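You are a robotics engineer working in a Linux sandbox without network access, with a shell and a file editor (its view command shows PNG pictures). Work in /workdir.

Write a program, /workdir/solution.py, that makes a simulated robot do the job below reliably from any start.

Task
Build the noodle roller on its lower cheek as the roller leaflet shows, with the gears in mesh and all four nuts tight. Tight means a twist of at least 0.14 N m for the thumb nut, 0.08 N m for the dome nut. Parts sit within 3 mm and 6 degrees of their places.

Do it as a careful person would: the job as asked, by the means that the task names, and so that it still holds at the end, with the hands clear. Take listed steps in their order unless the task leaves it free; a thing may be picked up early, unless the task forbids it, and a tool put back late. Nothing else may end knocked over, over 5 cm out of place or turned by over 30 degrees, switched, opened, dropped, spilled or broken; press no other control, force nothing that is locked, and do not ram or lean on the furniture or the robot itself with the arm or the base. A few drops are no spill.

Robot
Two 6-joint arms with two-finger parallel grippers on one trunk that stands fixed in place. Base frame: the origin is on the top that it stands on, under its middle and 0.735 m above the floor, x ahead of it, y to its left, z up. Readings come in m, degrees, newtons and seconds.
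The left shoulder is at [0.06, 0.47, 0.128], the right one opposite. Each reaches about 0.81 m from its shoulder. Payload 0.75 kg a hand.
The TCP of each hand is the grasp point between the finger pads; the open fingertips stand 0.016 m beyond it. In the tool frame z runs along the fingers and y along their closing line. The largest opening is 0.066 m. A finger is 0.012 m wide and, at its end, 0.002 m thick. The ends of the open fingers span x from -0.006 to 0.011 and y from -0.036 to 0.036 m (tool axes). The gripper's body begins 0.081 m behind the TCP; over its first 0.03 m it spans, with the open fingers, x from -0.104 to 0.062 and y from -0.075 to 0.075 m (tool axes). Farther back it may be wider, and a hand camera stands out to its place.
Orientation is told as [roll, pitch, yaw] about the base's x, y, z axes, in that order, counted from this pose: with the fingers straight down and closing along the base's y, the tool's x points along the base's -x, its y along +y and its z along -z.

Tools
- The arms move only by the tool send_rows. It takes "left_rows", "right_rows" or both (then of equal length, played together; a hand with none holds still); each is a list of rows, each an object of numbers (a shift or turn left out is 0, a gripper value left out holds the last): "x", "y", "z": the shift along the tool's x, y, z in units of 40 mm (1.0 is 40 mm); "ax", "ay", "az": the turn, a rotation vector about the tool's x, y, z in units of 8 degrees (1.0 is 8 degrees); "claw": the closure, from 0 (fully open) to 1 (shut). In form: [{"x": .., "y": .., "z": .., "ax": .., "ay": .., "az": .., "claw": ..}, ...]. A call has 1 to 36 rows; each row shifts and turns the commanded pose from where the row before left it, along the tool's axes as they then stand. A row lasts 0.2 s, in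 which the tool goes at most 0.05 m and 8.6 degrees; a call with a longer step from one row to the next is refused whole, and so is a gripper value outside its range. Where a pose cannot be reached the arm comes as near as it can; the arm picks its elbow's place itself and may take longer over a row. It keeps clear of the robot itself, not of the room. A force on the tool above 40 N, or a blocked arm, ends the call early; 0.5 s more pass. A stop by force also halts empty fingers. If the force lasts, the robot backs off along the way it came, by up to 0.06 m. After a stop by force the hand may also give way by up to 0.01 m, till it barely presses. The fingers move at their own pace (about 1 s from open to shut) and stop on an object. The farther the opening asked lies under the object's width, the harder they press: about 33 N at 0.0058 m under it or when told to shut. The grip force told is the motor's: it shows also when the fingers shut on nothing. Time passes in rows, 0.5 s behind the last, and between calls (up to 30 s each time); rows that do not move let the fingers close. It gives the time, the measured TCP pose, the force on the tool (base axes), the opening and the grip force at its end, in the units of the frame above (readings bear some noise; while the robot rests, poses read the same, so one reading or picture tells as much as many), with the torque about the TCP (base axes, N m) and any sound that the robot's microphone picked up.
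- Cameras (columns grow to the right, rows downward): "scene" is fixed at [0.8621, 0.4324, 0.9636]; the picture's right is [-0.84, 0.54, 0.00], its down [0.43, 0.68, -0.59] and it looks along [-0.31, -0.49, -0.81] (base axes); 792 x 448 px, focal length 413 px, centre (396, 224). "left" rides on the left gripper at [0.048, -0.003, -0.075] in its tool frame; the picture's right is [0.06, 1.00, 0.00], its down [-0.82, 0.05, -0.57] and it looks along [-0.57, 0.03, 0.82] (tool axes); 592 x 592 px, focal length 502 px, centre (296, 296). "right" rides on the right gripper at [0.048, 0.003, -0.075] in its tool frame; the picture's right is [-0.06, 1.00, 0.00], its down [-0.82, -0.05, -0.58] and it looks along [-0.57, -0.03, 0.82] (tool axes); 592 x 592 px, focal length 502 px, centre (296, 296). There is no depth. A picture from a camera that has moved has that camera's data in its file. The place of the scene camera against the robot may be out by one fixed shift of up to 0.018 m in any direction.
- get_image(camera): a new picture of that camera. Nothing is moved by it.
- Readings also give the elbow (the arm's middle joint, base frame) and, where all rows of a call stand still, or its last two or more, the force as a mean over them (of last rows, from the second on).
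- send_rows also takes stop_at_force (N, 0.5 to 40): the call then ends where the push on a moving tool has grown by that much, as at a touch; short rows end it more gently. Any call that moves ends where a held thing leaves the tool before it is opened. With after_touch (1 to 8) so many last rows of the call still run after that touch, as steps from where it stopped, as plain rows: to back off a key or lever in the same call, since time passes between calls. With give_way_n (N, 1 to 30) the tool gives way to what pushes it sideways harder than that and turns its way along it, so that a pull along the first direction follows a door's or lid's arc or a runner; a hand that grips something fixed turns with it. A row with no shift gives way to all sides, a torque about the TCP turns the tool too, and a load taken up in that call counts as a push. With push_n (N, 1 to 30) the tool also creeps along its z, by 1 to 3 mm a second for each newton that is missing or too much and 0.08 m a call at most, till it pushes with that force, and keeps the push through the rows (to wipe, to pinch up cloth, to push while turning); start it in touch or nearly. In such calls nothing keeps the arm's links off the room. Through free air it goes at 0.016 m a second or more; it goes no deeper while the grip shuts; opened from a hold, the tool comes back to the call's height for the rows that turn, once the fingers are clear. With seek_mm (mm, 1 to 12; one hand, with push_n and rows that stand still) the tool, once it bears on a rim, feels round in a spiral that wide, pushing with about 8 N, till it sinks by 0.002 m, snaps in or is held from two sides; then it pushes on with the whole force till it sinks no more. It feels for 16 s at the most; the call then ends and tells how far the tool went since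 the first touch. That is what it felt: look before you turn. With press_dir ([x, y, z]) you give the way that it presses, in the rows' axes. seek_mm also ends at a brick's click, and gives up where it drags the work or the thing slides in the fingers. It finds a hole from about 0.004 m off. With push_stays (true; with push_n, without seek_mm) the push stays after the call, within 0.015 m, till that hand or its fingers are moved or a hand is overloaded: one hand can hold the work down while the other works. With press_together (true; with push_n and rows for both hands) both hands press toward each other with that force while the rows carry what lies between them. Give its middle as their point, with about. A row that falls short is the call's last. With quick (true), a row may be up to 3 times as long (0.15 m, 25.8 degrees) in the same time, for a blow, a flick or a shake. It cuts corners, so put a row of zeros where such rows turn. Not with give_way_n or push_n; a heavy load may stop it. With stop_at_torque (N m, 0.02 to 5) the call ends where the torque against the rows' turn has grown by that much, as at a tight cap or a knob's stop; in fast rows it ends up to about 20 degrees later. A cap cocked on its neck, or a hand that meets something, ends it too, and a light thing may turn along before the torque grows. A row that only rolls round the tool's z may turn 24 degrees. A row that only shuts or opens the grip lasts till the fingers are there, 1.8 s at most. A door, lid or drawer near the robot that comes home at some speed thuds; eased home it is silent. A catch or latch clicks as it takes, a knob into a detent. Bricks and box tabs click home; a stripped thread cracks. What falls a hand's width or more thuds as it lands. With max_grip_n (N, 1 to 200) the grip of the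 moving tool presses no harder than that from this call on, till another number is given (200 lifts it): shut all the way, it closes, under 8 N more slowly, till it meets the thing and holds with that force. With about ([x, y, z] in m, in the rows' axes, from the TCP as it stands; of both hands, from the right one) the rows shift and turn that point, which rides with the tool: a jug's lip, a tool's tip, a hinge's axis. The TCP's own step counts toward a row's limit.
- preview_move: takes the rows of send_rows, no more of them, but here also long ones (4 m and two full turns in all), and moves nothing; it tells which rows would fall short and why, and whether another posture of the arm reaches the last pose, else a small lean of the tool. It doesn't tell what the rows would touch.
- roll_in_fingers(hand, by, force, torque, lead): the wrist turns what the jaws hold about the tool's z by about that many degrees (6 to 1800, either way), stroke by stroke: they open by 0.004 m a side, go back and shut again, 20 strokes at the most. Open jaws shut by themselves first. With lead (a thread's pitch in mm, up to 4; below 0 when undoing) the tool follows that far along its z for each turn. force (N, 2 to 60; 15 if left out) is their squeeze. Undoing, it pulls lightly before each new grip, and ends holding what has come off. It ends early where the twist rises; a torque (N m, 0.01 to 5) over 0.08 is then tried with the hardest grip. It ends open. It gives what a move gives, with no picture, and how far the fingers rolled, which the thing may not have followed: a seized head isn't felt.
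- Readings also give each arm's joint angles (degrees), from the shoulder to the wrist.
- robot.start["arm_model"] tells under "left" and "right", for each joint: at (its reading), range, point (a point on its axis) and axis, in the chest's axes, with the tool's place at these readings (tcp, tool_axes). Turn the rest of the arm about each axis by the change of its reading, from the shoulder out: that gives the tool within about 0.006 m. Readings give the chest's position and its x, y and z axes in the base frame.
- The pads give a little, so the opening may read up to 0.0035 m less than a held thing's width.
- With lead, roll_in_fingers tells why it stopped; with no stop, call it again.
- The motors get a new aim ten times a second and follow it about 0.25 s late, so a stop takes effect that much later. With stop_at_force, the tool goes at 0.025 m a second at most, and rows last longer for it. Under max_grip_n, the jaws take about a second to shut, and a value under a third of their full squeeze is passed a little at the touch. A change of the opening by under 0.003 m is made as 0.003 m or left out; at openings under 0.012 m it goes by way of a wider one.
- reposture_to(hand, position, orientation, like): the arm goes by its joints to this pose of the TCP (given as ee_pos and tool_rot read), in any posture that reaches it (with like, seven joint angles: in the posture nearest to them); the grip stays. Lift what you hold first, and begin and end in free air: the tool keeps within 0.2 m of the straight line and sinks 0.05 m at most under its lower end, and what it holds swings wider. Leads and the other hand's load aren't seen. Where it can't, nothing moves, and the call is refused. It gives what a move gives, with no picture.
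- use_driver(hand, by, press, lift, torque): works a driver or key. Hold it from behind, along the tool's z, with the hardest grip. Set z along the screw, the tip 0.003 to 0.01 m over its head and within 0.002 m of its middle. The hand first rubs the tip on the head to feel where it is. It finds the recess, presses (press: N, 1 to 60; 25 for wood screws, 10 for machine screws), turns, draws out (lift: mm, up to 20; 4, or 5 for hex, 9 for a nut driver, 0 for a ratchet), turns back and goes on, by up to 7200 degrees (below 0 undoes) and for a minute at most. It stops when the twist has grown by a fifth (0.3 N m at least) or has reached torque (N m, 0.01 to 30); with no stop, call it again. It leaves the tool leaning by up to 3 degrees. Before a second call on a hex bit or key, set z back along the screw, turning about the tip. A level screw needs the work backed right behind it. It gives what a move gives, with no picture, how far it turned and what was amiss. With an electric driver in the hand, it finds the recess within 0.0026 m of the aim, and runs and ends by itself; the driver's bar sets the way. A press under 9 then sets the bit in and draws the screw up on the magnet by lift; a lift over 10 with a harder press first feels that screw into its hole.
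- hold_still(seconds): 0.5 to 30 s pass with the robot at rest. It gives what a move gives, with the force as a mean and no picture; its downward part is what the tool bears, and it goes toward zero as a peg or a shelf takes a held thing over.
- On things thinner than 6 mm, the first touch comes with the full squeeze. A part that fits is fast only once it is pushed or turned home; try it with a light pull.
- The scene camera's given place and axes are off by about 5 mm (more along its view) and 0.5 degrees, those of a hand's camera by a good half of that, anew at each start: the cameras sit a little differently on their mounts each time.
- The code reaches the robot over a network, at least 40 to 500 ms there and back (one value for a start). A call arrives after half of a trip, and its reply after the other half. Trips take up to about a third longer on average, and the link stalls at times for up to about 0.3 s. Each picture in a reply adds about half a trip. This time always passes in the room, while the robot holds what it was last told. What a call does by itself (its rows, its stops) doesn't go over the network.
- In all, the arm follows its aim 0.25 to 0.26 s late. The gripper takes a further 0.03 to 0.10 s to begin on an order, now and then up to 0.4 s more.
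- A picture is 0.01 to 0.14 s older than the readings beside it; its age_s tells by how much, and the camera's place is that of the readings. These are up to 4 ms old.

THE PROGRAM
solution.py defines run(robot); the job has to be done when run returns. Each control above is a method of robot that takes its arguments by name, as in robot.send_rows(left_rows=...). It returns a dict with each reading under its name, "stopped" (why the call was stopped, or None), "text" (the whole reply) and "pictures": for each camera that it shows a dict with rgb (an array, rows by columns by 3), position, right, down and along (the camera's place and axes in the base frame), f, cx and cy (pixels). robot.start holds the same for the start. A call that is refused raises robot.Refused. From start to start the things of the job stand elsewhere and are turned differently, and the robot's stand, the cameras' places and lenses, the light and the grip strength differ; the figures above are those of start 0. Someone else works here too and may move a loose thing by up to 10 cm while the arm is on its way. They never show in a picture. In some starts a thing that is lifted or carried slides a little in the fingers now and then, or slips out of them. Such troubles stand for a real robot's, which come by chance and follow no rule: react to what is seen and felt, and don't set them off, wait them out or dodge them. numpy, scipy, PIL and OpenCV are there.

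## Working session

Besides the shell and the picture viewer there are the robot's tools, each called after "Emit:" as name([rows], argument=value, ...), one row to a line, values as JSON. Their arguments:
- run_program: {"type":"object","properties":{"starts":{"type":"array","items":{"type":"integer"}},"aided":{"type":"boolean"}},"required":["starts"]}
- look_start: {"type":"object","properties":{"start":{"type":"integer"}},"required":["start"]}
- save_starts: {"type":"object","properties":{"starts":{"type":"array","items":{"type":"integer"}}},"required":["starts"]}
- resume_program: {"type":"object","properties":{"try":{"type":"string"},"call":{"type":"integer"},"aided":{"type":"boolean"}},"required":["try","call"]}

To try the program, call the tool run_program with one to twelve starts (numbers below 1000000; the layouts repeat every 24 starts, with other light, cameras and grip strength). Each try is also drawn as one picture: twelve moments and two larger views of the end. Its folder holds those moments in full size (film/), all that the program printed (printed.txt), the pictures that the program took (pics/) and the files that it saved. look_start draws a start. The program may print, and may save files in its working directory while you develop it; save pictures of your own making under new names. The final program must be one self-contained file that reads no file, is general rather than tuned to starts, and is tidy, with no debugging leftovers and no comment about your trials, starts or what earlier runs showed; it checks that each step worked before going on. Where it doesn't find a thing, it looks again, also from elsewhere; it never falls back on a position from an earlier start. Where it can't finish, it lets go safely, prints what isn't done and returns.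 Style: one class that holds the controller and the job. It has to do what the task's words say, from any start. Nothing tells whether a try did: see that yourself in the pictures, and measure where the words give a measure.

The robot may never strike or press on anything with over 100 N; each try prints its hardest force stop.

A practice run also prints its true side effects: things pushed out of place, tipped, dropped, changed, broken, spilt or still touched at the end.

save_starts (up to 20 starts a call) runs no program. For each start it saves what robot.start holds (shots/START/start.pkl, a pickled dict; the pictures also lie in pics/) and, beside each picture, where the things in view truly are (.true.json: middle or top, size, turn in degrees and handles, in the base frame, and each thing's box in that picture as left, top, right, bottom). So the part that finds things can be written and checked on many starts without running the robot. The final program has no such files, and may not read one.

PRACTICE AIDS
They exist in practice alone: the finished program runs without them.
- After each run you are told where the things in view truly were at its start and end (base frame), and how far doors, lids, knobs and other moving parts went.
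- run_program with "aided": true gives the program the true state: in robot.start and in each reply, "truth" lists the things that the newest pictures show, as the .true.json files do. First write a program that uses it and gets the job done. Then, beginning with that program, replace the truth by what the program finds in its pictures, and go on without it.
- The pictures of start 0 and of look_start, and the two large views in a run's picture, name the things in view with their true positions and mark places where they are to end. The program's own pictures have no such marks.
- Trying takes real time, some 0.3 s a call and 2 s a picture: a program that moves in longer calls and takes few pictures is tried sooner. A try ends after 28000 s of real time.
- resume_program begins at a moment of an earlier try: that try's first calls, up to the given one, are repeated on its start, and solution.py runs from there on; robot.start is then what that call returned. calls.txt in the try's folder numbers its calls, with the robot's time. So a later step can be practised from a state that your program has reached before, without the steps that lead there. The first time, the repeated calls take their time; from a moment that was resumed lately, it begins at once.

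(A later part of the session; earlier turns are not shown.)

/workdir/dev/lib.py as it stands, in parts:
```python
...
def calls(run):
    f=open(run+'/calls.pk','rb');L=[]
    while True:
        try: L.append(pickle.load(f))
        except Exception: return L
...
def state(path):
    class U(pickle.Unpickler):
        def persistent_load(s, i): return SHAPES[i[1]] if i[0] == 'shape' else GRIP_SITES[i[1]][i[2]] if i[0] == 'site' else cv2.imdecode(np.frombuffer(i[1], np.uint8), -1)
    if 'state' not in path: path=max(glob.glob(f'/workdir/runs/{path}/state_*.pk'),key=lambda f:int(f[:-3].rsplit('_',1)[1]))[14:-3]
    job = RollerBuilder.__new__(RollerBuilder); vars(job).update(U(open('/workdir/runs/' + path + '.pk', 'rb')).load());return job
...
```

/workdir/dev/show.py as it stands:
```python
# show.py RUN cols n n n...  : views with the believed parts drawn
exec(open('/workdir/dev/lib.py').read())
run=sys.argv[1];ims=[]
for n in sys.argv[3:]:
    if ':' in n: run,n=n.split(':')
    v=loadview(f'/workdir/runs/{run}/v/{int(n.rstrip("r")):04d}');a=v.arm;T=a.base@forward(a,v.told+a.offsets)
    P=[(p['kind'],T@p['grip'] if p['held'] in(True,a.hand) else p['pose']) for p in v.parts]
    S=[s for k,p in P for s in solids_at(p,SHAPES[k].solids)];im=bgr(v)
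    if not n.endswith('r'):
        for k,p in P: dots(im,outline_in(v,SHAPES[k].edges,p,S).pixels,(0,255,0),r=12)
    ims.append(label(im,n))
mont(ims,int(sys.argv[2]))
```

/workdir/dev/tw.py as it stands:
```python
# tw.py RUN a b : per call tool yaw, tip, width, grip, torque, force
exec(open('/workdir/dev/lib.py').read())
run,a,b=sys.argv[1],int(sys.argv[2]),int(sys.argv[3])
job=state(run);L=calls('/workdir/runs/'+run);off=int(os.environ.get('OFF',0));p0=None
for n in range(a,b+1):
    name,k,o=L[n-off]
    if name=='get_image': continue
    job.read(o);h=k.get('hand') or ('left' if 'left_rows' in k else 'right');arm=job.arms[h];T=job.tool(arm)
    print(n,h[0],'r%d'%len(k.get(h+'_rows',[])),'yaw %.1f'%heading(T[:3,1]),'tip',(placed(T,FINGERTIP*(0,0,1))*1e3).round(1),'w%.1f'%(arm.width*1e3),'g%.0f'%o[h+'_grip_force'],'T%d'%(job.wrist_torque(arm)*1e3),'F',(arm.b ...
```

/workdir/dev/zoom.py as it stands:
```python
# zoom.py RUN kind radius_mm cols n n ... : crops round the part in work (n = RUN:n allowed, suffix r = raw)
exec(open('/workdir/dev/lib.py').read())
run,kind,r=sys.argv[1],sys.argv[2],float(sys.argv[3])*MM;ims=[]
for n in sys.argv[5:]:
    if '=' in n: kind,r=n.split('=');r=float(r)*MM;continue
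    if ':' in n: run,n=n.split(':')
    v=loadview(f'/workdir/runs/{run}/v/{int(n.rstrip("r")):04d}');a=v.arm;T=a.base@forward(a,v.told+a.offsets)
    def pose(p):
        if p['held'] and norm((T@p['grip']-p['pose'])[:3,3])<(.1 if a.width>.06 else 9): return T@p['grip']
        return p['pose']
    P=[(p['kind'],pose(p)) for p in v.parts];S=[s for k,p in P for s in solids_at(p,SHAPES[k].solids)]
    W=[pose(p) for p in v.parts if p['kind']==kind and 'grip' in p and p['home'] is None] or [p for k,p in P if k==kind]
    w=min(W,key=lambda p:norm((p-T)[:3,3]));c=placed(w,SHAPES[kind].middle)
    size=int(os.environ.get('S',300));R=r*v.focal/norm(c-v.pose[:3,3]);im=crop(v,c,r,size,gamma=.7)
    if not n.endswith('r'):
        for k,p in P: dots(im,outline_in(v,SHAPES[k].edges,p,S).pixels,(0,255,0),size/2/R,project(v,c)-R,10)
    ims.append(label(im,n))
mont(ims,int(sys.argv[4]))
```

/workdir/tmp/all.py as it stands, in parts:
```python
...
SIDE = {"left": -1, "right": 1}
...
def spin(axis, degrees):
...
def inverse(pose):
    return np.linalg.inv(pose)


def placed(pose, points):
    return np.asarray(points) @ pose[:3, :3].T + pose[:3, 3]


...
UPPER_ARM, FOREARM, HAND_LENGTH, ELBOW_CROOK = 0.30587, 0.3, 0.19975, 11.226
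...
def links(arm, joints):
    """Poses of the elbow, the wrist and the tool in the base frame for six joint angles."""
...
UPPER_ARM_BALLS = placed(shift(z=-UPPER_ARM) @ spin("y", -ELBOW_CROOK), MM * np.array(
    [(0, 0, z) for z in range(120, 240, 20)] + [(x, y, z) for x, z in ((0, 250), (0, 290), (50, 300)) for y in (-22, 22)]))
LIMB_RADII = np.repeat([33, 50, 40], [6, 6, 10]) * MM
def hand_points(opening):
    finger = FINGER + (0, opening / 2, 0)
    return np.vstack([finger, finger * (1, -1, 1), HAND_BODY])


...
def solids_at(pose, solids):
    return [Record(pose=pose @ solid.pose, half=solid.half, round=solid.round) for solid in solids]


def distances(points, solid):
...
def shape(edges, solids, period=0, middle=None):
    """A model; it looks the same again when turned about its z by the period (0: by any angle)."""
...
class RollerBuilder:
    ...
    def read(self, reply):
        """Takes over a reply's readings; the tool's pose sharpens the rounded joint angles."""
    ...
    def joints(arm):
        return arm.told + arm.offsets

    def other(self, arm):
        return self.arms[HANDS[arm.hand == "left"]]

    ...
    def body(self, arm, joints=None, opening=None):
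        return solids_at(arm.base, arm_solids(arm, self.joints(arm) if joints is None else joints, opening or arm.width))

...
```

View /workdir/runs/023_start29/film.png

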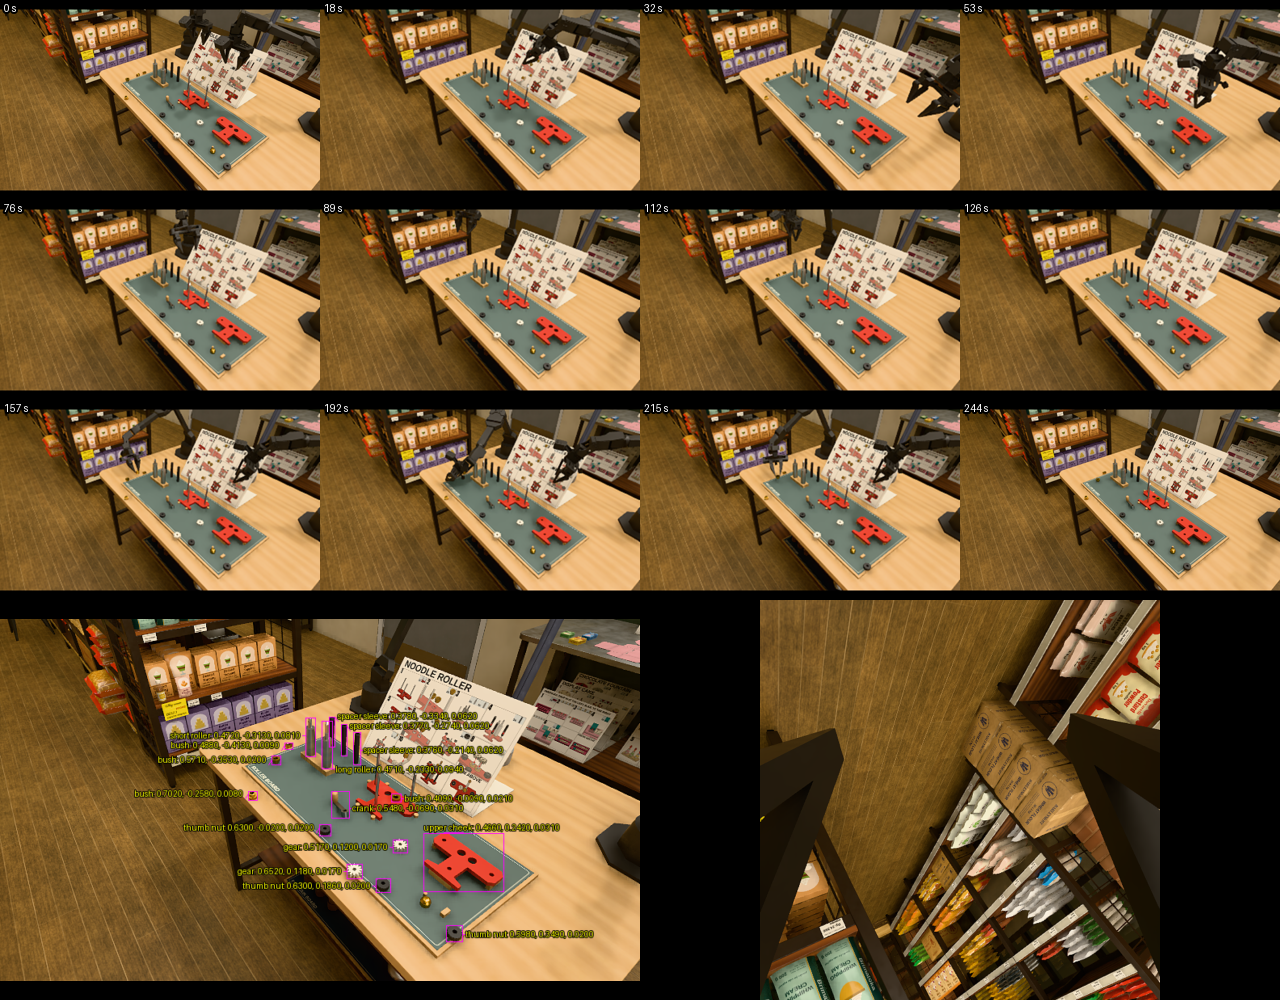

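```bash
cd /workdir && export OMP_NUM_THREADS=1; cat > tmp/q.py <<'E'
exec(open('/workdir/dev/lib.py').read())
for run,st,n,h in (('023_start29',114,130,'right'),('023_start41',None,104,'right'),('023_start33',0,818,'left')):
    S=sorted(int(f[:-3].rsplit('_',1)[1]) for f in glob.glob(f'runs/{run}/state_*'));st=max(s for s in S if s<=n)
    job=state(f'{run}/state_{st}');L=calls('runs/'+run);job.read(L[n][2]);arm=job.arms[h];q=job.joints(arm)
    elbow,wrist,tool=(arm.base@l for l in links(arm,q));Fa=elbow@spin('y',q[2]-ELBOW_CROOK)
    print(run,q,'elbow',elbow[:3,3]*1e3,'wrist',wrist[:3,3]*1e3,'off',arm.offsets)
    P=np.linspace(elbow[:3,3],wrist[:3,3],31)
    named=[('leaflet',job.leaflet)]+[(p.kind,s) for p in job.parts for s in solids_at(p.pose,p.shape.solids)]+[('other',s) for s in job.body(job.other(arm))]
    print(sorted([(round(distances(P,s).min()*1e3),int(distances(P,s).argmin()*10),k) for k,s in named])[:4])
    print('balls',distances(placed(elbow,UPPER_ARM_BALLS),job.leaflet)*1e3-LIMB_RADII[:12]*1e3)
    C=placed(job.leaflet.pose,np.array([(x,y,1) for x in(-1,1) for y in(-1,1)])*job.leaflet.half)
    print('corners K',C[:2]*1e3,'in forearm frame',placed(inverse(Fa),C[:2])*1e3, 'in rolled',placed(inverse(Fa@spin('z',SIDE[h]*q[3])),C[:2])*1e3,sep='\n')
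    W=np.linspace(wrist[:3,3],tool[:3,3],21)[:10]
    print('wrist',sorted([(round(distances(W,s).min()*1e3),int(distances(W,s).argmin()*10),k) for k,s in named])[:4])
E
python3 tmp/q.py
```

```text
023_start29 [ 64.56  30.62  95.54 -70.49  43.   105.  ] elbow [-267.05 -262.57  356.31] wrist [-161.9   -43.99  179.77] off [-1.74 -0.4   0.45  4.39 -1.21 -2.04]
[(45, 110, 'leaflet'), (163, 300, 'rod'), (169, 300, 'other'), (172, 300, 'other')]
balls [119.03 106.23  95.28  86.69  81.    78.65  66.51  66.43  80.82  81.09  49.    49.36]
corners K
[[-263.27 -256.1   265.72]
 [-278.    165.65  265.72]]
in forearm frame
[[  68.85   -0.82   59.35]
 [-150.42  195.98  361.47]]
in rolled
[[  23.76   64.62   59.35]
 [-234.96  -76.34  361.47]]
wrist [(53, 0, 'leaflet'), (93, 90, 'rod'), (123, 90, 'lower cheek'), (129, 90, 'lower cheek')]
023_start41 [ 66.81  41.14  75.12 -63.47  40.43  89.18] elbow [-270.02 -289.02  313.99] wrist [-159.86  -43.8   180.81] off [ 0.73  0.06  0.04 -2.25 -1.1   0.97]
[(39, 60, 'leaflet'), (149, 300, 'other'), (153, 300, 'other'), (153, 300, 'other')]
balls [162.19 147.13 132.43 118.69 106.47  96.21  74.57  65.38  70.91  61.57  29.21  14.06]
corners K
[[-281.56 -254.87  265.72]
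 [-259.48  166.55  265.72]]
in forearm frame
[[  31.41   24.66   45.09]
 [-143.96  176.41  397.66]]
in rolled
[[  -8.04   39.12   45.09]
 [-222.13  -50.02  397.66]]
wrist [(55, 0, 'leaflet'), (85, 90, 'crank'), (89, 90, 'crank'), (98, 90, 'rod')]
023_start33 [ 68.25  25.26  83.96 -70.55  33.87 -95.06] elbow [-321.6   376.45  372.46] wrist [-213.22  114.2   275.11] off [-1.54  0.   -0.27  5.91  0.97  0.21]
[(47, 210, 'leaflet'), (197, 300, 'crank'), (199, 300, 'crank'), (211, 300, 'crank')]
balls [222.91 213.03 204.44 197.26 191.65 187.71 169.85 168.61 172.76 171.53 126.48 124.74]
corners K
[[-316.32 -155.18  265.72]
 [-264.9   263.67  265.72]]
in forearm frame
[[ -59.44 -198.09  501.28]
 [  60.13    9.24  153.71]]
in rolled
[[-206.57   -9.92  501.28]
 [  28.73  -53.62  153.71]]
wrist [(65, 0, 'leaflet'), (107, 90, 'crank'), (109, 90, 'crank'), (122, 90, 'crank')]
```

```bash
cd /workdir && dev/lg 023_start27 130 | awk '$1>=835 && $1<=887' | cut -c1-130; python3 dev/tw.py 023_start27 868 883
```

```text
836 confirm crank [-.5 -1.7 -.3 .1 -.5 1.0] .79
841 pick crank left L-35 c8 [-.2 .4 0] .58
848 grip crank [0 .4 -.2 .5 -.1 -.7] .59_0.0151
852 grip crank [.1 -.6 -.6 -.5 0 .2] .61_0.0151
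852 see [.1 .2 .4 0 0 0] .62_A [0 0 -.5 1.0 .2 -.2] O [.2 .6 -.3] M [-.2 0]
857 low 8 0 0 [-.2 -1.0 20.3]
858 low 8 0 0 [-.1 -.8 17.9]
859 low 2 2 1.3 [-.6 -.3 10.7]
860 low 8 0 0 [-1.1 .9 -1.0]
865 see [-.4 .1 0 -.1 .1 .3] .73_A [-.1 0 -.7 .9 -.2 .5] O [0 0 .3] M [-.1 -.1]
865 seated crank [.5 0 .4] yaw -.7
871 pick dome nut right L-50 c7 [.1 -1.4 0] .62
880 grip dome nut [0 .3 0 3.5 0 -.3] .68_0.0205
884 ASSEMBLY .8 [-.1 -4.4 6.0 0 2.7 3.0]
884 grip dome nut [.1 -.3 0 .3 0 0] .67_0.0205
884 see [0 -.2 0 0 0 0] .67_A [-.1 -4.7 5.6 -.5 2.7 2.9] O [-.5 .3 .4] M [.4 0]
887 ASSEMBLY .8 [-.1 -4.3 6.0 0 2.7 3.0]
887 grip dome nut [0 -.8 0 -.5 0 .3] .71_0.0205
887 see [0 -.3 0 -.5 0 .2] .72_A [-.1 -4.7 5.6 -.3 2.5 3.2] O [-.4 .2 .6] M [.3 .1]
868 r r1 yaw 140.0 tip [-103.1 -131.9  175.5] w33.8 g0 T4 F [1. 0. 2.] t1557
869 r r21 yaw -173.0 tip [119.6  26.9  45.2] w33.8 g0 T188 F [-16. -12.  -2.] t1563
870 r r5 yaw -172.7 tip [119.3  29.8  40.4] w33.8 g0 T193 F [-14. -11.  -0.] t1565
872 r r6 yaw -172.6 tip [117.8  31.8  26.5] w33.8 g0 T58 F [-15.  -8.   1.] t1567
873 r r4 yaw -172.9 tip [117.6  31.5  24.3] w33.8 g0 T48 F [-14.  -8.   1.] t1569
874 r r4 yaw -172.6 tip [117.4  32.   23.9] w33.8 g0 T68 F [-15.  -8.   2.] t1570
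875 r r4 yaw -172.3 tip [117.2  30.5  23.7] w33.8 g0 T44 F [-14.  -7.   2.] t1572
876 r r4 yaw -172.3 tip [117.3  30.4  22.8] w33.8 g0 T-26 F [-14.  -9.   2.] t1573
877 r r4 yaw -172.9 tip [117.6  30.1  22.3] w33.8 g0 T22 F [-13.  -8.   2.] t1574
878 r r1 yaw -172.6 tip [117.2  30.6  22.4] w20.5 g27 T5 F [-14.  -7.   1.] t1576
879 r r9 yaw -172.5 tip [114.6  29.7  44.7] w20.5 g27 T76 F [-15.  -9.   0.] t1578
881 r r9 yaw -170.7 tip [ -2.1  20.2 195.7] w20.5 g27 T-8 F [9. 7. 1.] t1581
882 r r1 yaw -170.1 tip [ -3.2  19.7 195.1] w20.5 g27 T-45 F [-3. -1.  0.] t1582
```

```bash
cd /workdir && export OMP_NUM_THREADS=1; cat >> dev/lib.py <<'E'
def at(run,n):
    "job from the last checkpoint before call n, with the arms at call n"
    S=sorted(int(f[:-3].rsplit('_',1)[1]) for f in glob.glob(f'/workdir/runs/{run}/state_*'));job=state(f'{run}/state_{max(s for s in S if s<=n)}')
    job.L=calls('/workdir/runs/'+run);job.read(job.L[n][2]);return job
E
cat > tmp/q.py <<'E'
exec(open('/workdir/dev/lib.py').read())
job=at('023_start27',868);arm=job.arms['right']
named=[(p.kind,s) for p in job.parts if p.kind!='dome nut' for s in solids_at(p.pose,p.shape.solids)]+[('other',s) for s in job.body(job.other(arm))]+[('leaf',job.leaflet)]
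for n in (868,869,870,872,878,879):
    job.read(job.L[n][2]);q=job.joints(arm);elbow,wrist,tool=(arm.base@l for l in links(arm,q));H=hand_points(arm.width);P=placed(tool,H)
    print(n,q,'z',tool[:3,2],'x',tool[:3,0],'wrist',wrist[:3,3]*1e3)
    print('  ',sorted([(round(distances(P,s).min()*1e3),k,(H[distances(P,s).argmin()]*1e3).round().tolist()) for k,s in named])[:3])
print(job.L[869][2]['text'][-300:])
E
python3 tmp/q.py; python3 dev/show.py 023_start27 2 871 880 883 884
```

```text
868 [ 48.45 -15.55 120.8    1.66  39.53  -3.44] z [ 0.37  0.44 -0.82] x [-0.53 -0.63 -0.57] wrist [-182.87 -226.97  352.64]
   [(57, 'leaf', [19.0, 75.0, -76.0]), (106, 'upper cheek', [-2.0, -18.0, 16.0]), (106, 'upper cheek', [-2.0, -18.0, 16.0])]
869 [ 30.32  56.48  44.68  51.57  65.03 -85.15] z [-0.09  0.77 -0.63] x [ 0.08 -0.63 -0.77] wrist [ 138.83 -139.43  182.08]
   [(1, 'upper cheek', [-16.0, 49.0, -84.0]), (17, 'sleeve', [-15.0, 39.0, -32.0]), (17, 'upper cheek', [-23.0, 40.0, -53.0])]
870 [ 30.48  57.1   44.71  52.37  64.42 -86.44] z [-0.09  0.77 -0.63] x [ 0.09 -0.62 -0.78] wrist [ 138.48 -137.76  175.68]
   [(3, 'upper cheek', [-16.0, 40.0, -93.0]), (17, 'sleeve', [-15.0, 39.0, -32.0]), (19, 'lower cheek', [8.0, 18.0, 16.0])]
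872 [ 30.65  58.66  44.29  52.76  64.12 -86.83] z [-0.1   0.77 -0.63] x [ 0.09 -0.62 -0.78] wrist [ 138.96 -135.36  162.06]
   [(9, 'lower cheek', [14.0, 27.0, -5.0]), (11, 'upper cheek', [-26.0, 30.0, -101.0]), (16, 'sleeve', [-15.0, 39.0, -32.0])]
878 [ 30.47  58.9   44.82  53.44  64.04 -87.45] z [-0.1   0.78 -0.62] x [ 0.08 -0.62 -0.78] wrist [ 139.4  -137.18  156.98]
   [(12, 'lower cheek', [18.0, 28.0, -20.0]), (13, 'upper cheek', [-26.0, 30.0, -101.0]), (20, 'lower cheek', [22.0, 32.0, -32.0])]
879 [ 30.46  56.48  45.37  52.98  65.32 -85.86] z [-0.11  0.78 -0.62] x [ 0.08 -0.61 -0.79] wrist [ 137.47 -138.55  178.6 ]
   [(2, 'upper cheek', [-16.0, 49.0, -84.0]), (18, 'upper cheek', [-16.0, 49.0, -76.0]), (19, 'sleeve', [-15.0, 32.0, -32.0])]
t_width: 0.0338
right_grip_force: 0.1
right_joint angles: [30.9, 56.9, 0.0, 44.8, 49.6, 64.0, -83.8]
right_elbow: [0.304, -0.324, 0.2421]
right joints allow a turn about the tool's z of: [250.0, -90.0]
chest position: [0.0, 0.0, 0.1282]
chest axes: [[1.0, 0.0, 0.0], [0.0, 1.0, 0.0], [0.0, 0.0, 1.0]]
```

View /workdir/tmp/a.jpg

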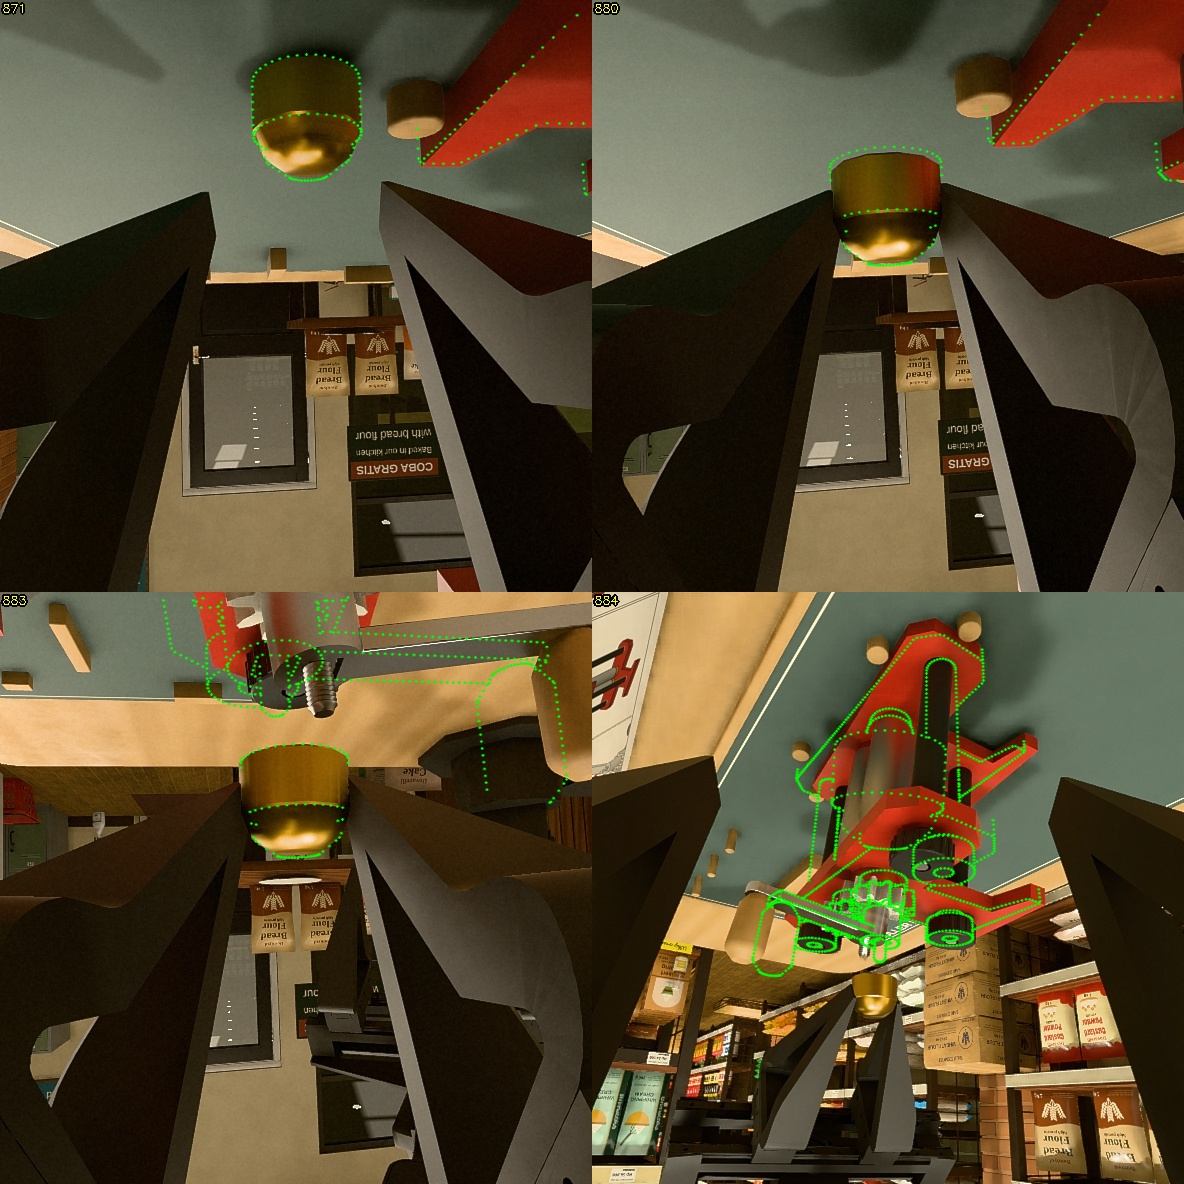

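```bash
cd /workdir && export OMP_NUM_THREADS=1; dev/lg 023_start33 130 | awk '$1>=785 && $1<=823' | grep -v "^ \|^T\|^<" | head -24; dev/lg 023_start42 130 | awk '$1>=835 && $1<=856'| grep -v "^ \|^T\|^<"; python3 dev/zoom.py 023_start33 "dome nut" 45 4 795 796 802 803 023_start42:843 844 023_start31:1035 1036 2>&1 | tail -1; ls runs/023_start33/v | grep jpg | awk '$1>"0785"' | head -12 | tr '\n' ' '
```

```text
787 grip dome nut [0 0 0 1.3 0 -.9] .69_0.0208
791 grip dome nut [0 .1 0 .4 0 -.2] .63_0.0208
791 see [0 .1 0 -.8 0 .3] .58_A [-.2 0 .1 1.2 .5 .2] O [.5 -.2 .4] M [-.1 .4]
793 low 8 0 0 [-.2 -2.3 8.2]
794 low 2 2 1.3 [.4 -.4 4.8]
799 see [0 .2 0 .2 0 -.2] .63_A [0 0 .2 1.1 .8 0] O [.3 0 .2] M [.2 0]
799 seated dome nut [.1 -.1 5.2] yaw -.0
799 screw right 11 c33
803 see [-.4 0 0 -.2 -.1 .6] .76_A [0 -.3 .3 .8 -.4 .6] O [.1 -1.0 .8] M [.2 0]
803 height [4.6 6.1 3.3] was 5.2
803 TROUBLE the dome nut is not seen on its thread
803 screw right 11 c33
807 see [-.1 0 0 .1 -.1 .6] .74_A [-.1 -.2 .3 .5 0 .7] O [-.2 -.7 .9] M [.2 0]
807 height [5. 6.5 4.4] was 5.2
807 TROUBLE the dome nut is not seen on its thread
807 screw right 10 c37
811 see [-.1 .3 0 -.2 -.3 .2] .72_A [0 0 .1 .8 .2 0] O [.1 -.4 .3] M [.2 0]
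811 height [2.8 3.8 4.0] was 5.2
811 TROUBLE the dome nut is not seen on its thread
811 screw right 16 c37
816 see [.9 2.4 0 -.1 -.2 .4] .66_A [-.1 -.1 .6 2. .9 1.7] O [1.2 .1 2.0] M [0 -.4]
816 height [.6 .6 5.3] was 5.2
818 !! send_rows ['the left forearm leant on something, up to 7 N']
818 TROUBLE the left arm reported: leant on something
835 low 8 0 0 [.7 -.8 5.2]
840 see [-.3 .3 0 0 0 -.2] .76_A [0 0 .9 .1 1.0 -.1] O [.1 0 -.2] M [0 0]
840 seated dome nut [-1. -.7 4.4] yaw -.3
840 screw right 10 c30
844 see [.1 .1 0 .3 .2 .1] .77_A [-.2 -.3 .8 -.1 .4 .5] O [-.1 -.6 .5] M [0 0]
844 height [3.8 5.5 4.3] was 4.5
844 TROUBLE the dome nut is not seen on its thread
844 screw right 10 c29
848 see [.3 .1 0 0 -.1 0] .77_A [-.1 0 .4 -.1 .2 .3] O [-.1 -.8 .1] M [0 0]
848 height [2.3 3.1 4.7] was 4.5
848 TROUBLE the dome nut is not seen on its thread
848 screw right 10 c34
852 see [.1 .2 0 .2 .1 -.2] .75_A [-.2 -.3 .5 -.5 -.1 .3] O [-.5 -1.1 .2] M [0 0]
852 height [.8 1.1 5.4] was 4.5
FileNotFoundError: [Errno 2] No such file or directory: '/workdir/runs/023_start33/v/0795.pk'
0787.jpg 0790.jpg 0791.jpg 0798.jpg 0799.jpg 0802.jpg 0803.jpg 0806.jpg 0807.jpg 0810.jpg 0811.jpg 0815.jpg 
```

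```bash
cd /workdir && export OMP_NUM_THREADS=1; python3 dev/zoom.py 023_start33 "dome nut" 45 4 798 799 802 803 023_start42:843 844 023_start31:1035 1036 2>&1 | tail -1
```

```text
(no output)
```

View /workdir/tmp/a.jpg

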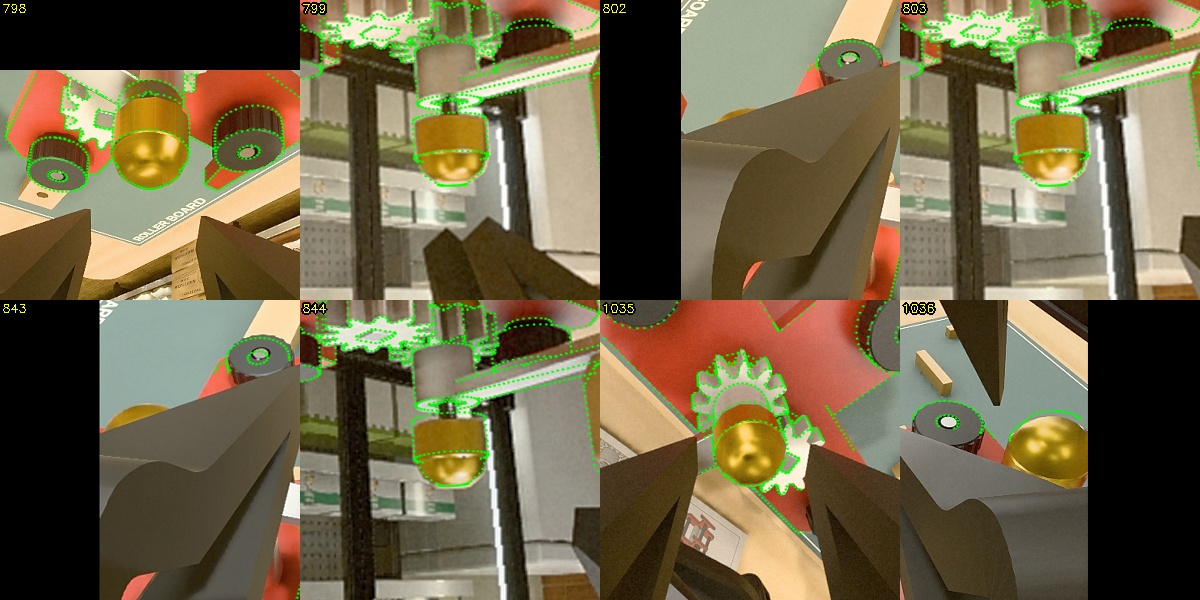

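```bash
cd /workdir && dev/lg 023_start31 110 | awk '$1>=944 && $1<=1090' | sed -E 's/see \[[^]]*\] /see /; s/ O \[.*//' | cut -d' ' -f2- | tr '\n' '|' | head -c 5200
```

```text
roll T106 w21.8 9.2 [-.4 .9 2.1]|ASSEMBLY .8 [.1 1.0 0 1.1 -.3 .7]|see .74_A [.2 .1 0 1.1 -.9 0]|height [-.2 -.4 -.2] was .0|stroke -24 15 bite 7.0 q3 42 rise 3.0|twist 136 - 90 w20.8 [-.3 .4 0]|twist 117 - 90 w20.8 [-.1 .4 .1]|twist 105 - 90 w20.8 [.3 .2 .2]|twist 148 - 90 w20.8 [-.2 .9 -.1]|!! send_rows ['left hand out of reach, approached as far as the arm can: row 1 (row 1: the arm is stretche|TROUBLE the left arm reported: out of reach|screw left 10 c35|see .67_A [.1 -.2 -.1 .9 -.4 -.2]|height [0 -.5 -.1] was .0|see .74_A [0 -.4 .3 1.2 -.6 0]|height [-.8 .3 .1] was .0|stroke -47 47 bite 7.0 q3 43 rise 1.0|roll T74 w21.8 7.4 [.3 .4 1.2]|roll T141 w21.6 8.8 [.8 .8 .5]|see .75_A [.1 -.1 -.1 .8 -1.1 -.2]|height [-.2 -.3 -.2] was .0|stroke -24 24 bite 7.0 q3 43 rise 1.5|twist 163 - 90 w21.3 [-.1 .1 0]|twist 160 - 90 w21.3 [-.2 .2 0]|twist 183 - 90 w21.3 [-.2 .1 0]|twist 178 - 90 w21.3 [-.9 .1 .2]|twist 191 - 90 w21.3 [-1.0 0 .2]|twist 173 - 90 w21.3 [-1.0 .3 .2]|twist 154 - 90 w21.3 [-1.0 .2 .4]|twist 162 - 90 w21.3 [-1.0 .1 .4]|stroke -24 24 bite 7.0 q3 43 rise 1.5|twist 246 - 90 w21.1 [0 0 .1]|twist 197 - 90 w21.1 [.1 0 0]|twist 203 - 90 w21.3 [0 0 -.1]|twist 173 - 90 w21.3 [0 0 -.1]|twist 228 - 90 w21.3 [-.1 0 0]|twist 201 - 90 w21.3 [-.3 .1 .3]|twist 192 - 90 w21.3 [-.6 .3 .5]|twist 276 - 90 w21.3 [-.6 .4 .5]|twist 230 - 90 w21.3 [-.6 .2 .5]|twist 228 - 90 w21.3 [-.6 .1 .5]|stroke -24 24 bite 7.0 q3 44 rise 1.5|twist 236 - 90 w21.1 [0 -.3 0]|twist 207 - 90 w21.1 [-.1 -.1 0]|twist 188 - 90 w21.1 [-.1 -.3 0]|twist 213 - 90 w21.1 [-.1 -.3 0]|twist 260 - 90 w21.1 [-.4 -.5 .2]|ASSEMBLY .6 [-1.6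 3.8 .7 -1.3 -1.4 3.1]|see .75_A [-1.8 3.7 .8 -1.3 -1.8 2.8]|height [-2.5 -1.9 -3.5] was .0|TROUBLE the dome nut is not seen on its thread|screw left 10 c36|see .72_A [0 .2 .2 .6 -.7 -.9]|height [.2 -.9 0] was .0|see .74_A [-.2 0 .2 .8 -1.1 -.3]|height [.2 -.2 -.1] was .0|stroke -47 47 bite 7.0 q3 41 rise 1.0|roll T159 w22.1 8.4 [-.4 0 -.4]|roll T148 w22.4 7.9 [-.4 .2 -.2]|see .76_A [-.1 -.2 -.1 1.0 -1.7 -.2]|height [-.1 -.6 -.1] was .0|stroke -24 24 bite 7.0 q3 44 rise .8|twist 150 - 90 w20.5 [0 -.3 0]|twist 264 - 90 w20.5 [0 -.4 .1]|twist 245 - 90 w20.5 [-.3 .1 .1]|twist 255 - 90 w20.5 [-.6 .1 .5]|twist 299 - 90 w20.5 [-.5 -.1 -.1]|see .73_A [-.1 -.2 .1 .9 -1.2 -.1]|height [-.5 -.5 -.5] was .0|crank off 11.1 2.7521929870682555 -.00861750693830824|DONE|
```

```bash
cd /workdir && export OMP_NUM_THREADS=1; sed -E 's/ +/ /g' runs/023_start25/log.txt | awk -F'[][ ]' '$2>=114 && $2<=322' | grep -v " low\| see \|CHECK" | cut -c1-110 | head -32; ls runs/023_start25/v | grep jpg | awk '$1>"0114"' | head -30 | tr '\n' ' '
```

```text
[119 183s] seated bush [-0.31 -0.41 -0.05] yaw -0.0
[123 197s] pick bush right L-48 c10 [ 0.01 -0.25 -0.02] 0.87
[128 202s] TROUBLE the fingers missed the bush
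[139 222s] confirm bush [ 22.22 -21.31 -2.37 5.33 18.24 -7.22] 0.43
[139 222s] detect bush 0.77 0.32 [ 42. -340. 21.]
[144 241s] pick bush right L-57 c16 [-0.76 0.12 -0.07] 0.77
[148 246s] TROUBLE the fingers missed the bush
[159 270s] confirm bush [ 3.4 2.66 7.58 12.24 -7.05 -6.82] 0.47
[159 270s] detect bush 0.75 0.27 [ 42. -144. 21.]
[164 296s] pick bush right L-98 c37 stage [-0.25 -0.56 -0.02] 0.73
[172 304s] grip bush [ 0.01 1.33 0. 0.58 -0.11 0.43] 0.79 0.0233
[174 308s] grip bush [ 0.01 0.45 0. 0.12 -0.02 0.04] 0.81 0.0233
[189 329s] confirm bush [-0. 0.89 0.03 -0.03 -0.09 -0.27] 0.79
[194 338s] pick bush right L-50 c18 [-0.12 0.41 0.02] 0.86
[198 342s] grip bush [ 0.27 -0.09 -0. -0.27 -0.3 -0.17] 0.89 0.0233
[203 353s] grip bush [ 0.01 -0.13 -0. 0.32 -0.02 -0.08] 0.82 0.0233
[212 364s] seated bush [ 0.74 -0.22 -0.09] yaw 0.2
[216 374s] pick short roller right L30 c5 [-0.03 0.16 0.01] 0.80
[223 380s] grip short roller [ 0.29 1.96 0.37 -0.04 -0.23 0.31] 0.75 0.0115
[224 382s] !! send_rows ['stopped in row 5 (right hand): the held thing left the tool; the commanded pose is n
[224 382s] TROUBLE the right arm reported: stopped in row 5 (right hand): the held thing left the tool; the co
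[236 409s] confirm short roller [-2.24 1.99 0.71 -4.26 -3.42 0.32] 0.17
[236 409s] detect None 0.0 0.3 [ 242. -304. 21.]
[236 409s] detect short roller 0.38 0.28 [130. -28. 21.]
[236 409s] detect short roller 0.41 0.12 [ 94. -132. 21.]
[236 409s] detect short roller 0.23 0.12 [ 122. -132. 21.]
[236 409s] detect short roller 0.32 0.1 [ 86. -260. 21.]
[236 409s] detect short roller 0.36 0.07 [ 198. -372. 21.]
[236 409s] detect short roller 0.4 0.07 [ 66. -36. 21.]
[236 409s] detect short roller 0.27 0.04 [ 70. -160. 21.]
[322 523s] confirm upper cheek [ 0.06 -0.08 0.01 0.1 0.22 -0.06] 0.93
[322 523s] confirm long roller [-0.1 -0.01 -0.71 0.07 -0.27 0.14] 0.81
0118.jpg 0119.jpg 0123.jpg 0133.jpg 0136.jpg 0139.jpg 0144.jpg 0153.jpg 0156.jpg 0159.jpg 0164.jpg 0172.jpg 0174.jpg 0183.jpg 0186.jpg 0189.jpg 0194.jpg 0198.jpg 0202.jpg 0203.jpg 0211.jpg 0212.jpg 0216.jpg 0223.jpg 0230.jpg 0233.jpg 0236.jpg 0240.jpg 0243.jpg 0246.jpg 
```

```bash
cd /workdir && export OMP_NUM_THREADS=1; python3 dev/show.py 023_start25 2 123 133 230 233; python3 dev/tw.py 023_start25 124 128; python3 dev/tw.py 023_start25 145 148; python3 dev/tw.py 023_start25 222 226; grep -h -A2 "is not where" runs/023_*/log.txt | grep -v "TROUBLE\|^--" | cut -c1-100; grep -h -B1 "is not where" runs/023_*/log.txt | grep pick
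```

```text
124 r r2 yaw 166.3 tip [  41.6 -349.1   33. ] w43.3 g0 T-49 F [1. 0. 3.] t198
125 r r1 yaw 166.2 tip [  41.6 -348.1   30.5] w43.3 g0 T-32 F [-3. -0.  2.] t199
126 r r1 yaw 166.3 tip [  41.5 -347.9   30.4] w43.3 g0 T-52 F [ 6. -0. -3.] t200
127 r r1 yaw 166.3 tip [  41.4 -348.3   30.5] w43.3 g0 T-10 F [ 4. -1. -3.] t201
128 r r1 yaw 166.4 tip [  41.2 -348.5   30.8] w0.0 g21 T-40 F [ 2. -0. -4.] t202
145 r r2 yaw 76.6 tip [  32.3 -137.5   34.7] w42.9 g0 T1 F [1. 1. 2.] t242
146 r r1 yaw 76.8 tip [  31.7 -137.    32.3] w42.9 g0 T42 F [1. 1. 3.] t243
147 r r1 yaw 76.9 tip [  31.8 -136.8   31.9] w42.9 g0 T10 F [-1. -1.  2.] t244
148 r r1 yaw 77.0 tip [  32.3 -137.    32.3] w0.0 g16 T65 F [1. 1. 3.] t246
222 r r5 yaw -100.6 tip [  57.9 -289.5  145.6] w11.5 g33 T-59 F [ 1.  0. -7.] t380
224 r r27 yaw -103.6 tip [  69.2 -262.4  288.7] w0.0 g25 T8 F [0. 1. 0.] t382
225 r r1 yaw -103.6 tip [  69.2 -262.4  288.7] w0.0 g25 T-20 F [ 0.  0. -0.] t383
226 r r0 yaw -103.8 tip [  68.5 -263.3  289.8] w0.0 g25 T-41 F [-3. -3. -4.] t384
[728 1341s] confirm gear [ 0.52  5.87 -0.81 -2.14 -0.03 -0.93] 0.88
[733 1354s] pick gear left L-27 c5  [ 0.16 -0.19 -0.03] 0.89
[715 1505s] confirm gear [-21.75 -16.5  -13.04 -39.93  15.48  -9.68] 0.11
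[715 1505s] detect gear 0.84 0.37 [102. 152.  21.]
[732 1422s] confirm gear [ 4.99  1.17  1.96  0.25  2.27 -0.36] 0.83
[736 1428s] pick gear left L-27 c4  [ 0.14  0.05 -0.02] 0.84
[600 1085s] confirm thumb nut [-0.01 -0.56  0.03 -0.08  0.65  0.18] 0.62
[605 1096s] pick thumb nut left L51 c4  [-1.05 -0.47  0.01] 0.42
[793 1474s] confirm dome nut [-2.93 -2.01 -0.22  0.32  0.03 -0.62] 0.79
[798 1499s] pick dome nut left L-50 c6  [ 0.51  1.26 -0.03] 0.54
[652 1108s] confirm thumb nut [-1.66  1.92  0.17  0.29 -0.18 -0.32] 0.70
[657 1120s] pick thumb nut left L-41 c7  [ 0.76 -0.4  -0.  ] 0.40
[668 1146s] confirm thumb nut [ 1.25  0.67 -0.13 -0.26  0.64  0.12] 0.71
[674 1162s] pick thumb nut left L42 c7  [-0.2  -0.32  0.01] 0.63
[415 700s] confirm thumb nut [-21.19 -17.94  -1.77 -33.57   4.16  -7.19] 0.29
[415 700s] detect thumb nut 0.69 0.63 [206. 260.  21.]
[719 1324s] pick gear left L-27 c5  [-1.6  -1.02 -0.02] 0.45
[705 1482s] pick gear left L-35 c5  [ 0.03 -0.06 -0.  ] 0.08
[723 1406s] pick gear left L-27 c4  [ 0.1   1.62 -0.  ] 0.49
[590 1065s] pick thumb nut left L51 c4  [-1.62 -0.15  0.02] 0.39
[784 1451s] pick dome nut left L-54 c7  [ 0.33  2.03 -0.04] 0.52
[641 1081s] pick thumb nut left L-41 c7  [ 1.78 -0.32 -0.  ] 0.38
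[657 1120s] pick thumb nut left L-41 c7  [ 0.76 -0.4  -0.  ] 0.40
[405 680s] pick thumb nut left L30 c3  [-15.32  11.06  -0.  ] 0.24
```

View /workdir/tmp/a.jpg

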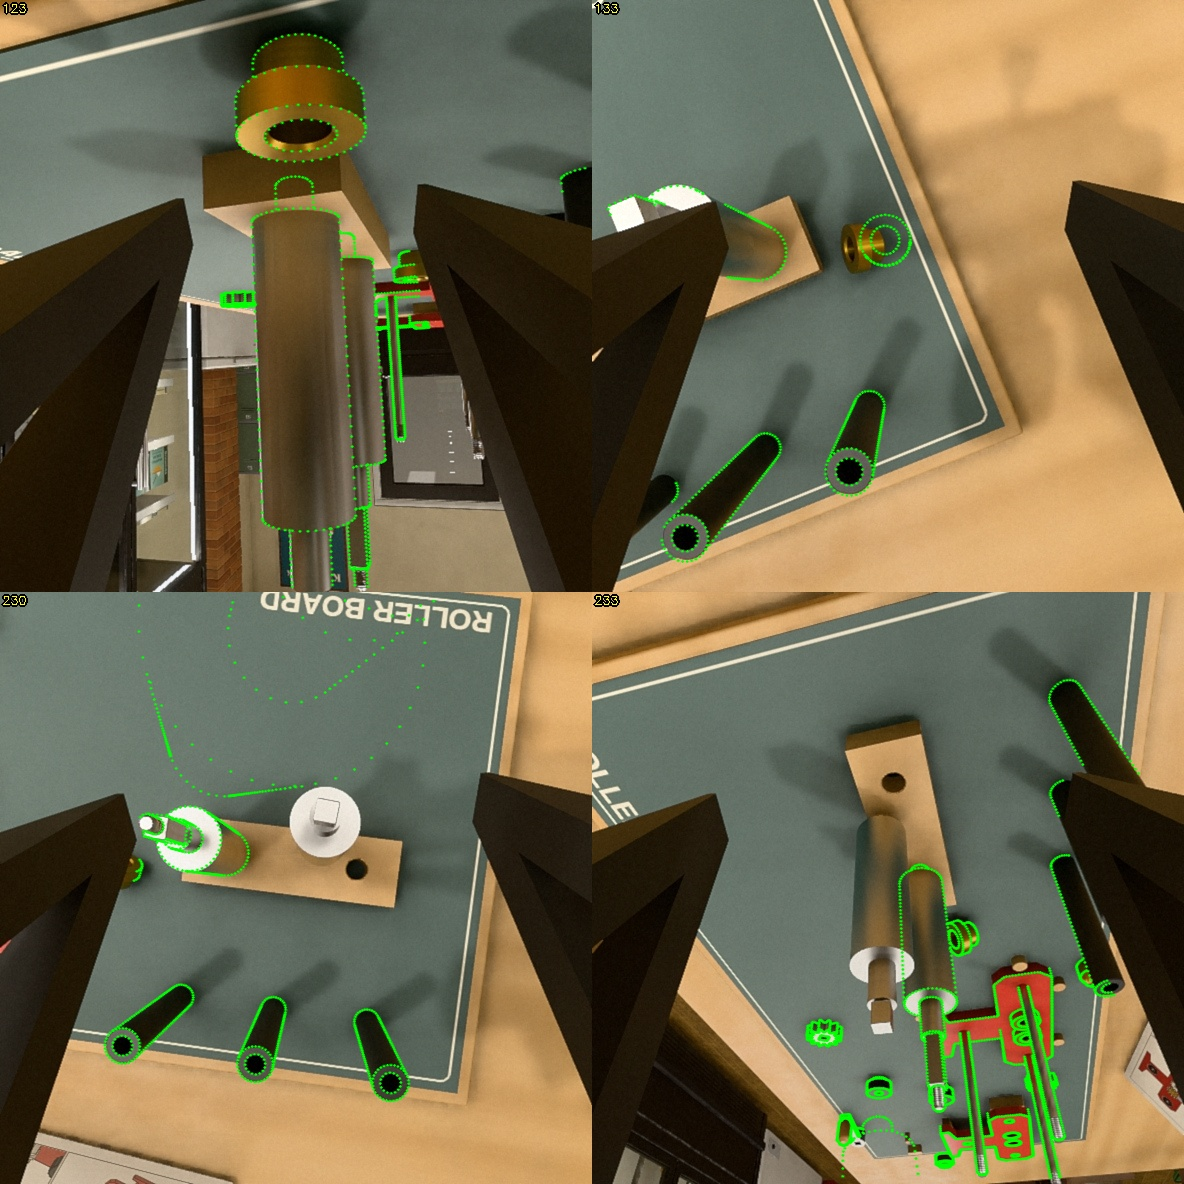

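```bash
cd /workdir && export OMP_NUM_THREADS=1; f(){ dev/lg $1 110 | awk -v a=$2 -v b=$3 '$1>=a && $1<=b' | sed -E 's/ O \[.*//'; }; f 023_start39 297 330; python3 dev/tw.py 023_start39 303 309; f 023_start39 828 875 | grep -v "see\|low"; f 023_start42 405 440| grep -v "see\|low"; cat runs/023_*/log.txt | grep " pick " | sed -E 's/^\[[^]]*\] pick //; s/ (left|right) .* ([01]\.[0-9]+)$/,\2/' | sort | awk -F, '{a[$1]=a[$1]" "$2} END{for(k in a) print k, substr(a[k],1,45)}'
```

```text
299 see [0 0 0 0 0 0] .89_A [0 0 .3 .7 1.0 -.1]
299 seated sleeve [.6 .3 .3] yaw .0
305 pick upper cheek left L-32 c10 [.2 -.5 .2] .75
309 TROUBLE the left hand has come down on something
319 confirm upper cheek [0 0 -.4 .7 -1.7 0] .92
324 pick upper cheek left L-32 c10 [.5 -.2 .1] .78
303 l r7 yaw -0.0 tip [ 27.8 290.4  48.3] w66.0 g0 T2 F [-2.  0.  1.] t445
304 l r1 yaw -0.3 tip [ 29.8 288.6  45.1] w66.0 g0 T47 F [-5.  2.  2.] t446
306 l r2 yaw -0.2 tip [ 32.2 287.1  34.7] w65.8 g0 T18 F [0. 1. 7.] t447
307 l r1 yaw -0.1 tip [ 32.1 287.1  34.5] w66.0 g0 T-186 F [-5.  3.  8.] t448
308 l r1 yaw -0.4 tip [ 32.8 287.   34.4] w65.6 g0 T-122 F [-8.  6. 11.] t449
309 l r1 yaw -0.2 tip [ 33.7 286.1  34.1] w65.3 g0 T-112 F [-1.  4. 15.] t450
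829 seated gear [-.2 -.7 -.5] yaw 1.9
834 pick crank left L39 c12 [.2 .3 0] .70
840 grip crank [.1 0 -1.3 -.7 .1 .4] .79_0.0152
845 grip crank [-.9 16.6 6.4 .1 -.6 -5.6] .70_0.0154
848 grip crank [.3 -1.3 -.7 0 -.3 .1] .64_0.0154
848 TROUBLE the crank has shifted too far in the fingers
851 grip crank [.1 -.8 -1.8 -.1 0 1.5] .83_0.0154
866 confirm crank [-.9 0 2.1 2.3 .6 -.5] .80
871 pick crank left L36 c9 [-.4 0 0] .76
407 pick thumb nut left L45 c5 [.7 -.1 0] .63
415 grip thumb nut [0 10.9 0 -2.4 .2 -4.0] .69_0.0252
416 TROUBLE the left arm cannot go there
419 grip thumb nut [0 0 0 0 0 -.1] .67_0.0252
434 confirm thumb nut [.4 -2.8 0 2.2 3.1 2.0] .67
439 pick thumb nut left L-48 c5 [-.1 .3 0] .47
dome nut  0.52 0.54 0.58 0.62 0.62 0.65 0.68 0.70 0.74
long roller  0.68 0.68 0.70 0.70 0.71 0.73 0.75 0.75 0.76
upper cheek  0.75 0.75 0.75 0.76 0.78 0.78 0.81 0.82 0.83
gear  0.08 0.45 0.49 0.73 0.83 0.84 0.84 0.84 0.85
bush  0.69 0.71 0.73 0.74 0.75 0.76 0.76 0.77 0.77
short roller  0.67 0.67 0.69 0.76 0.76 0.77 0.78 0.80 0.82
thumb nut  0.24 0.38 0.39 0.40 0.41 0.41 0.42 0.43 0.45
crank  0.55 0.58 0.62 0.64 0.67 0.69 0.70 0.70 0.70
sleeve  0.68 0.69 0.70 0.73 0.75 0.76 0.77 0.77 0.77
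```

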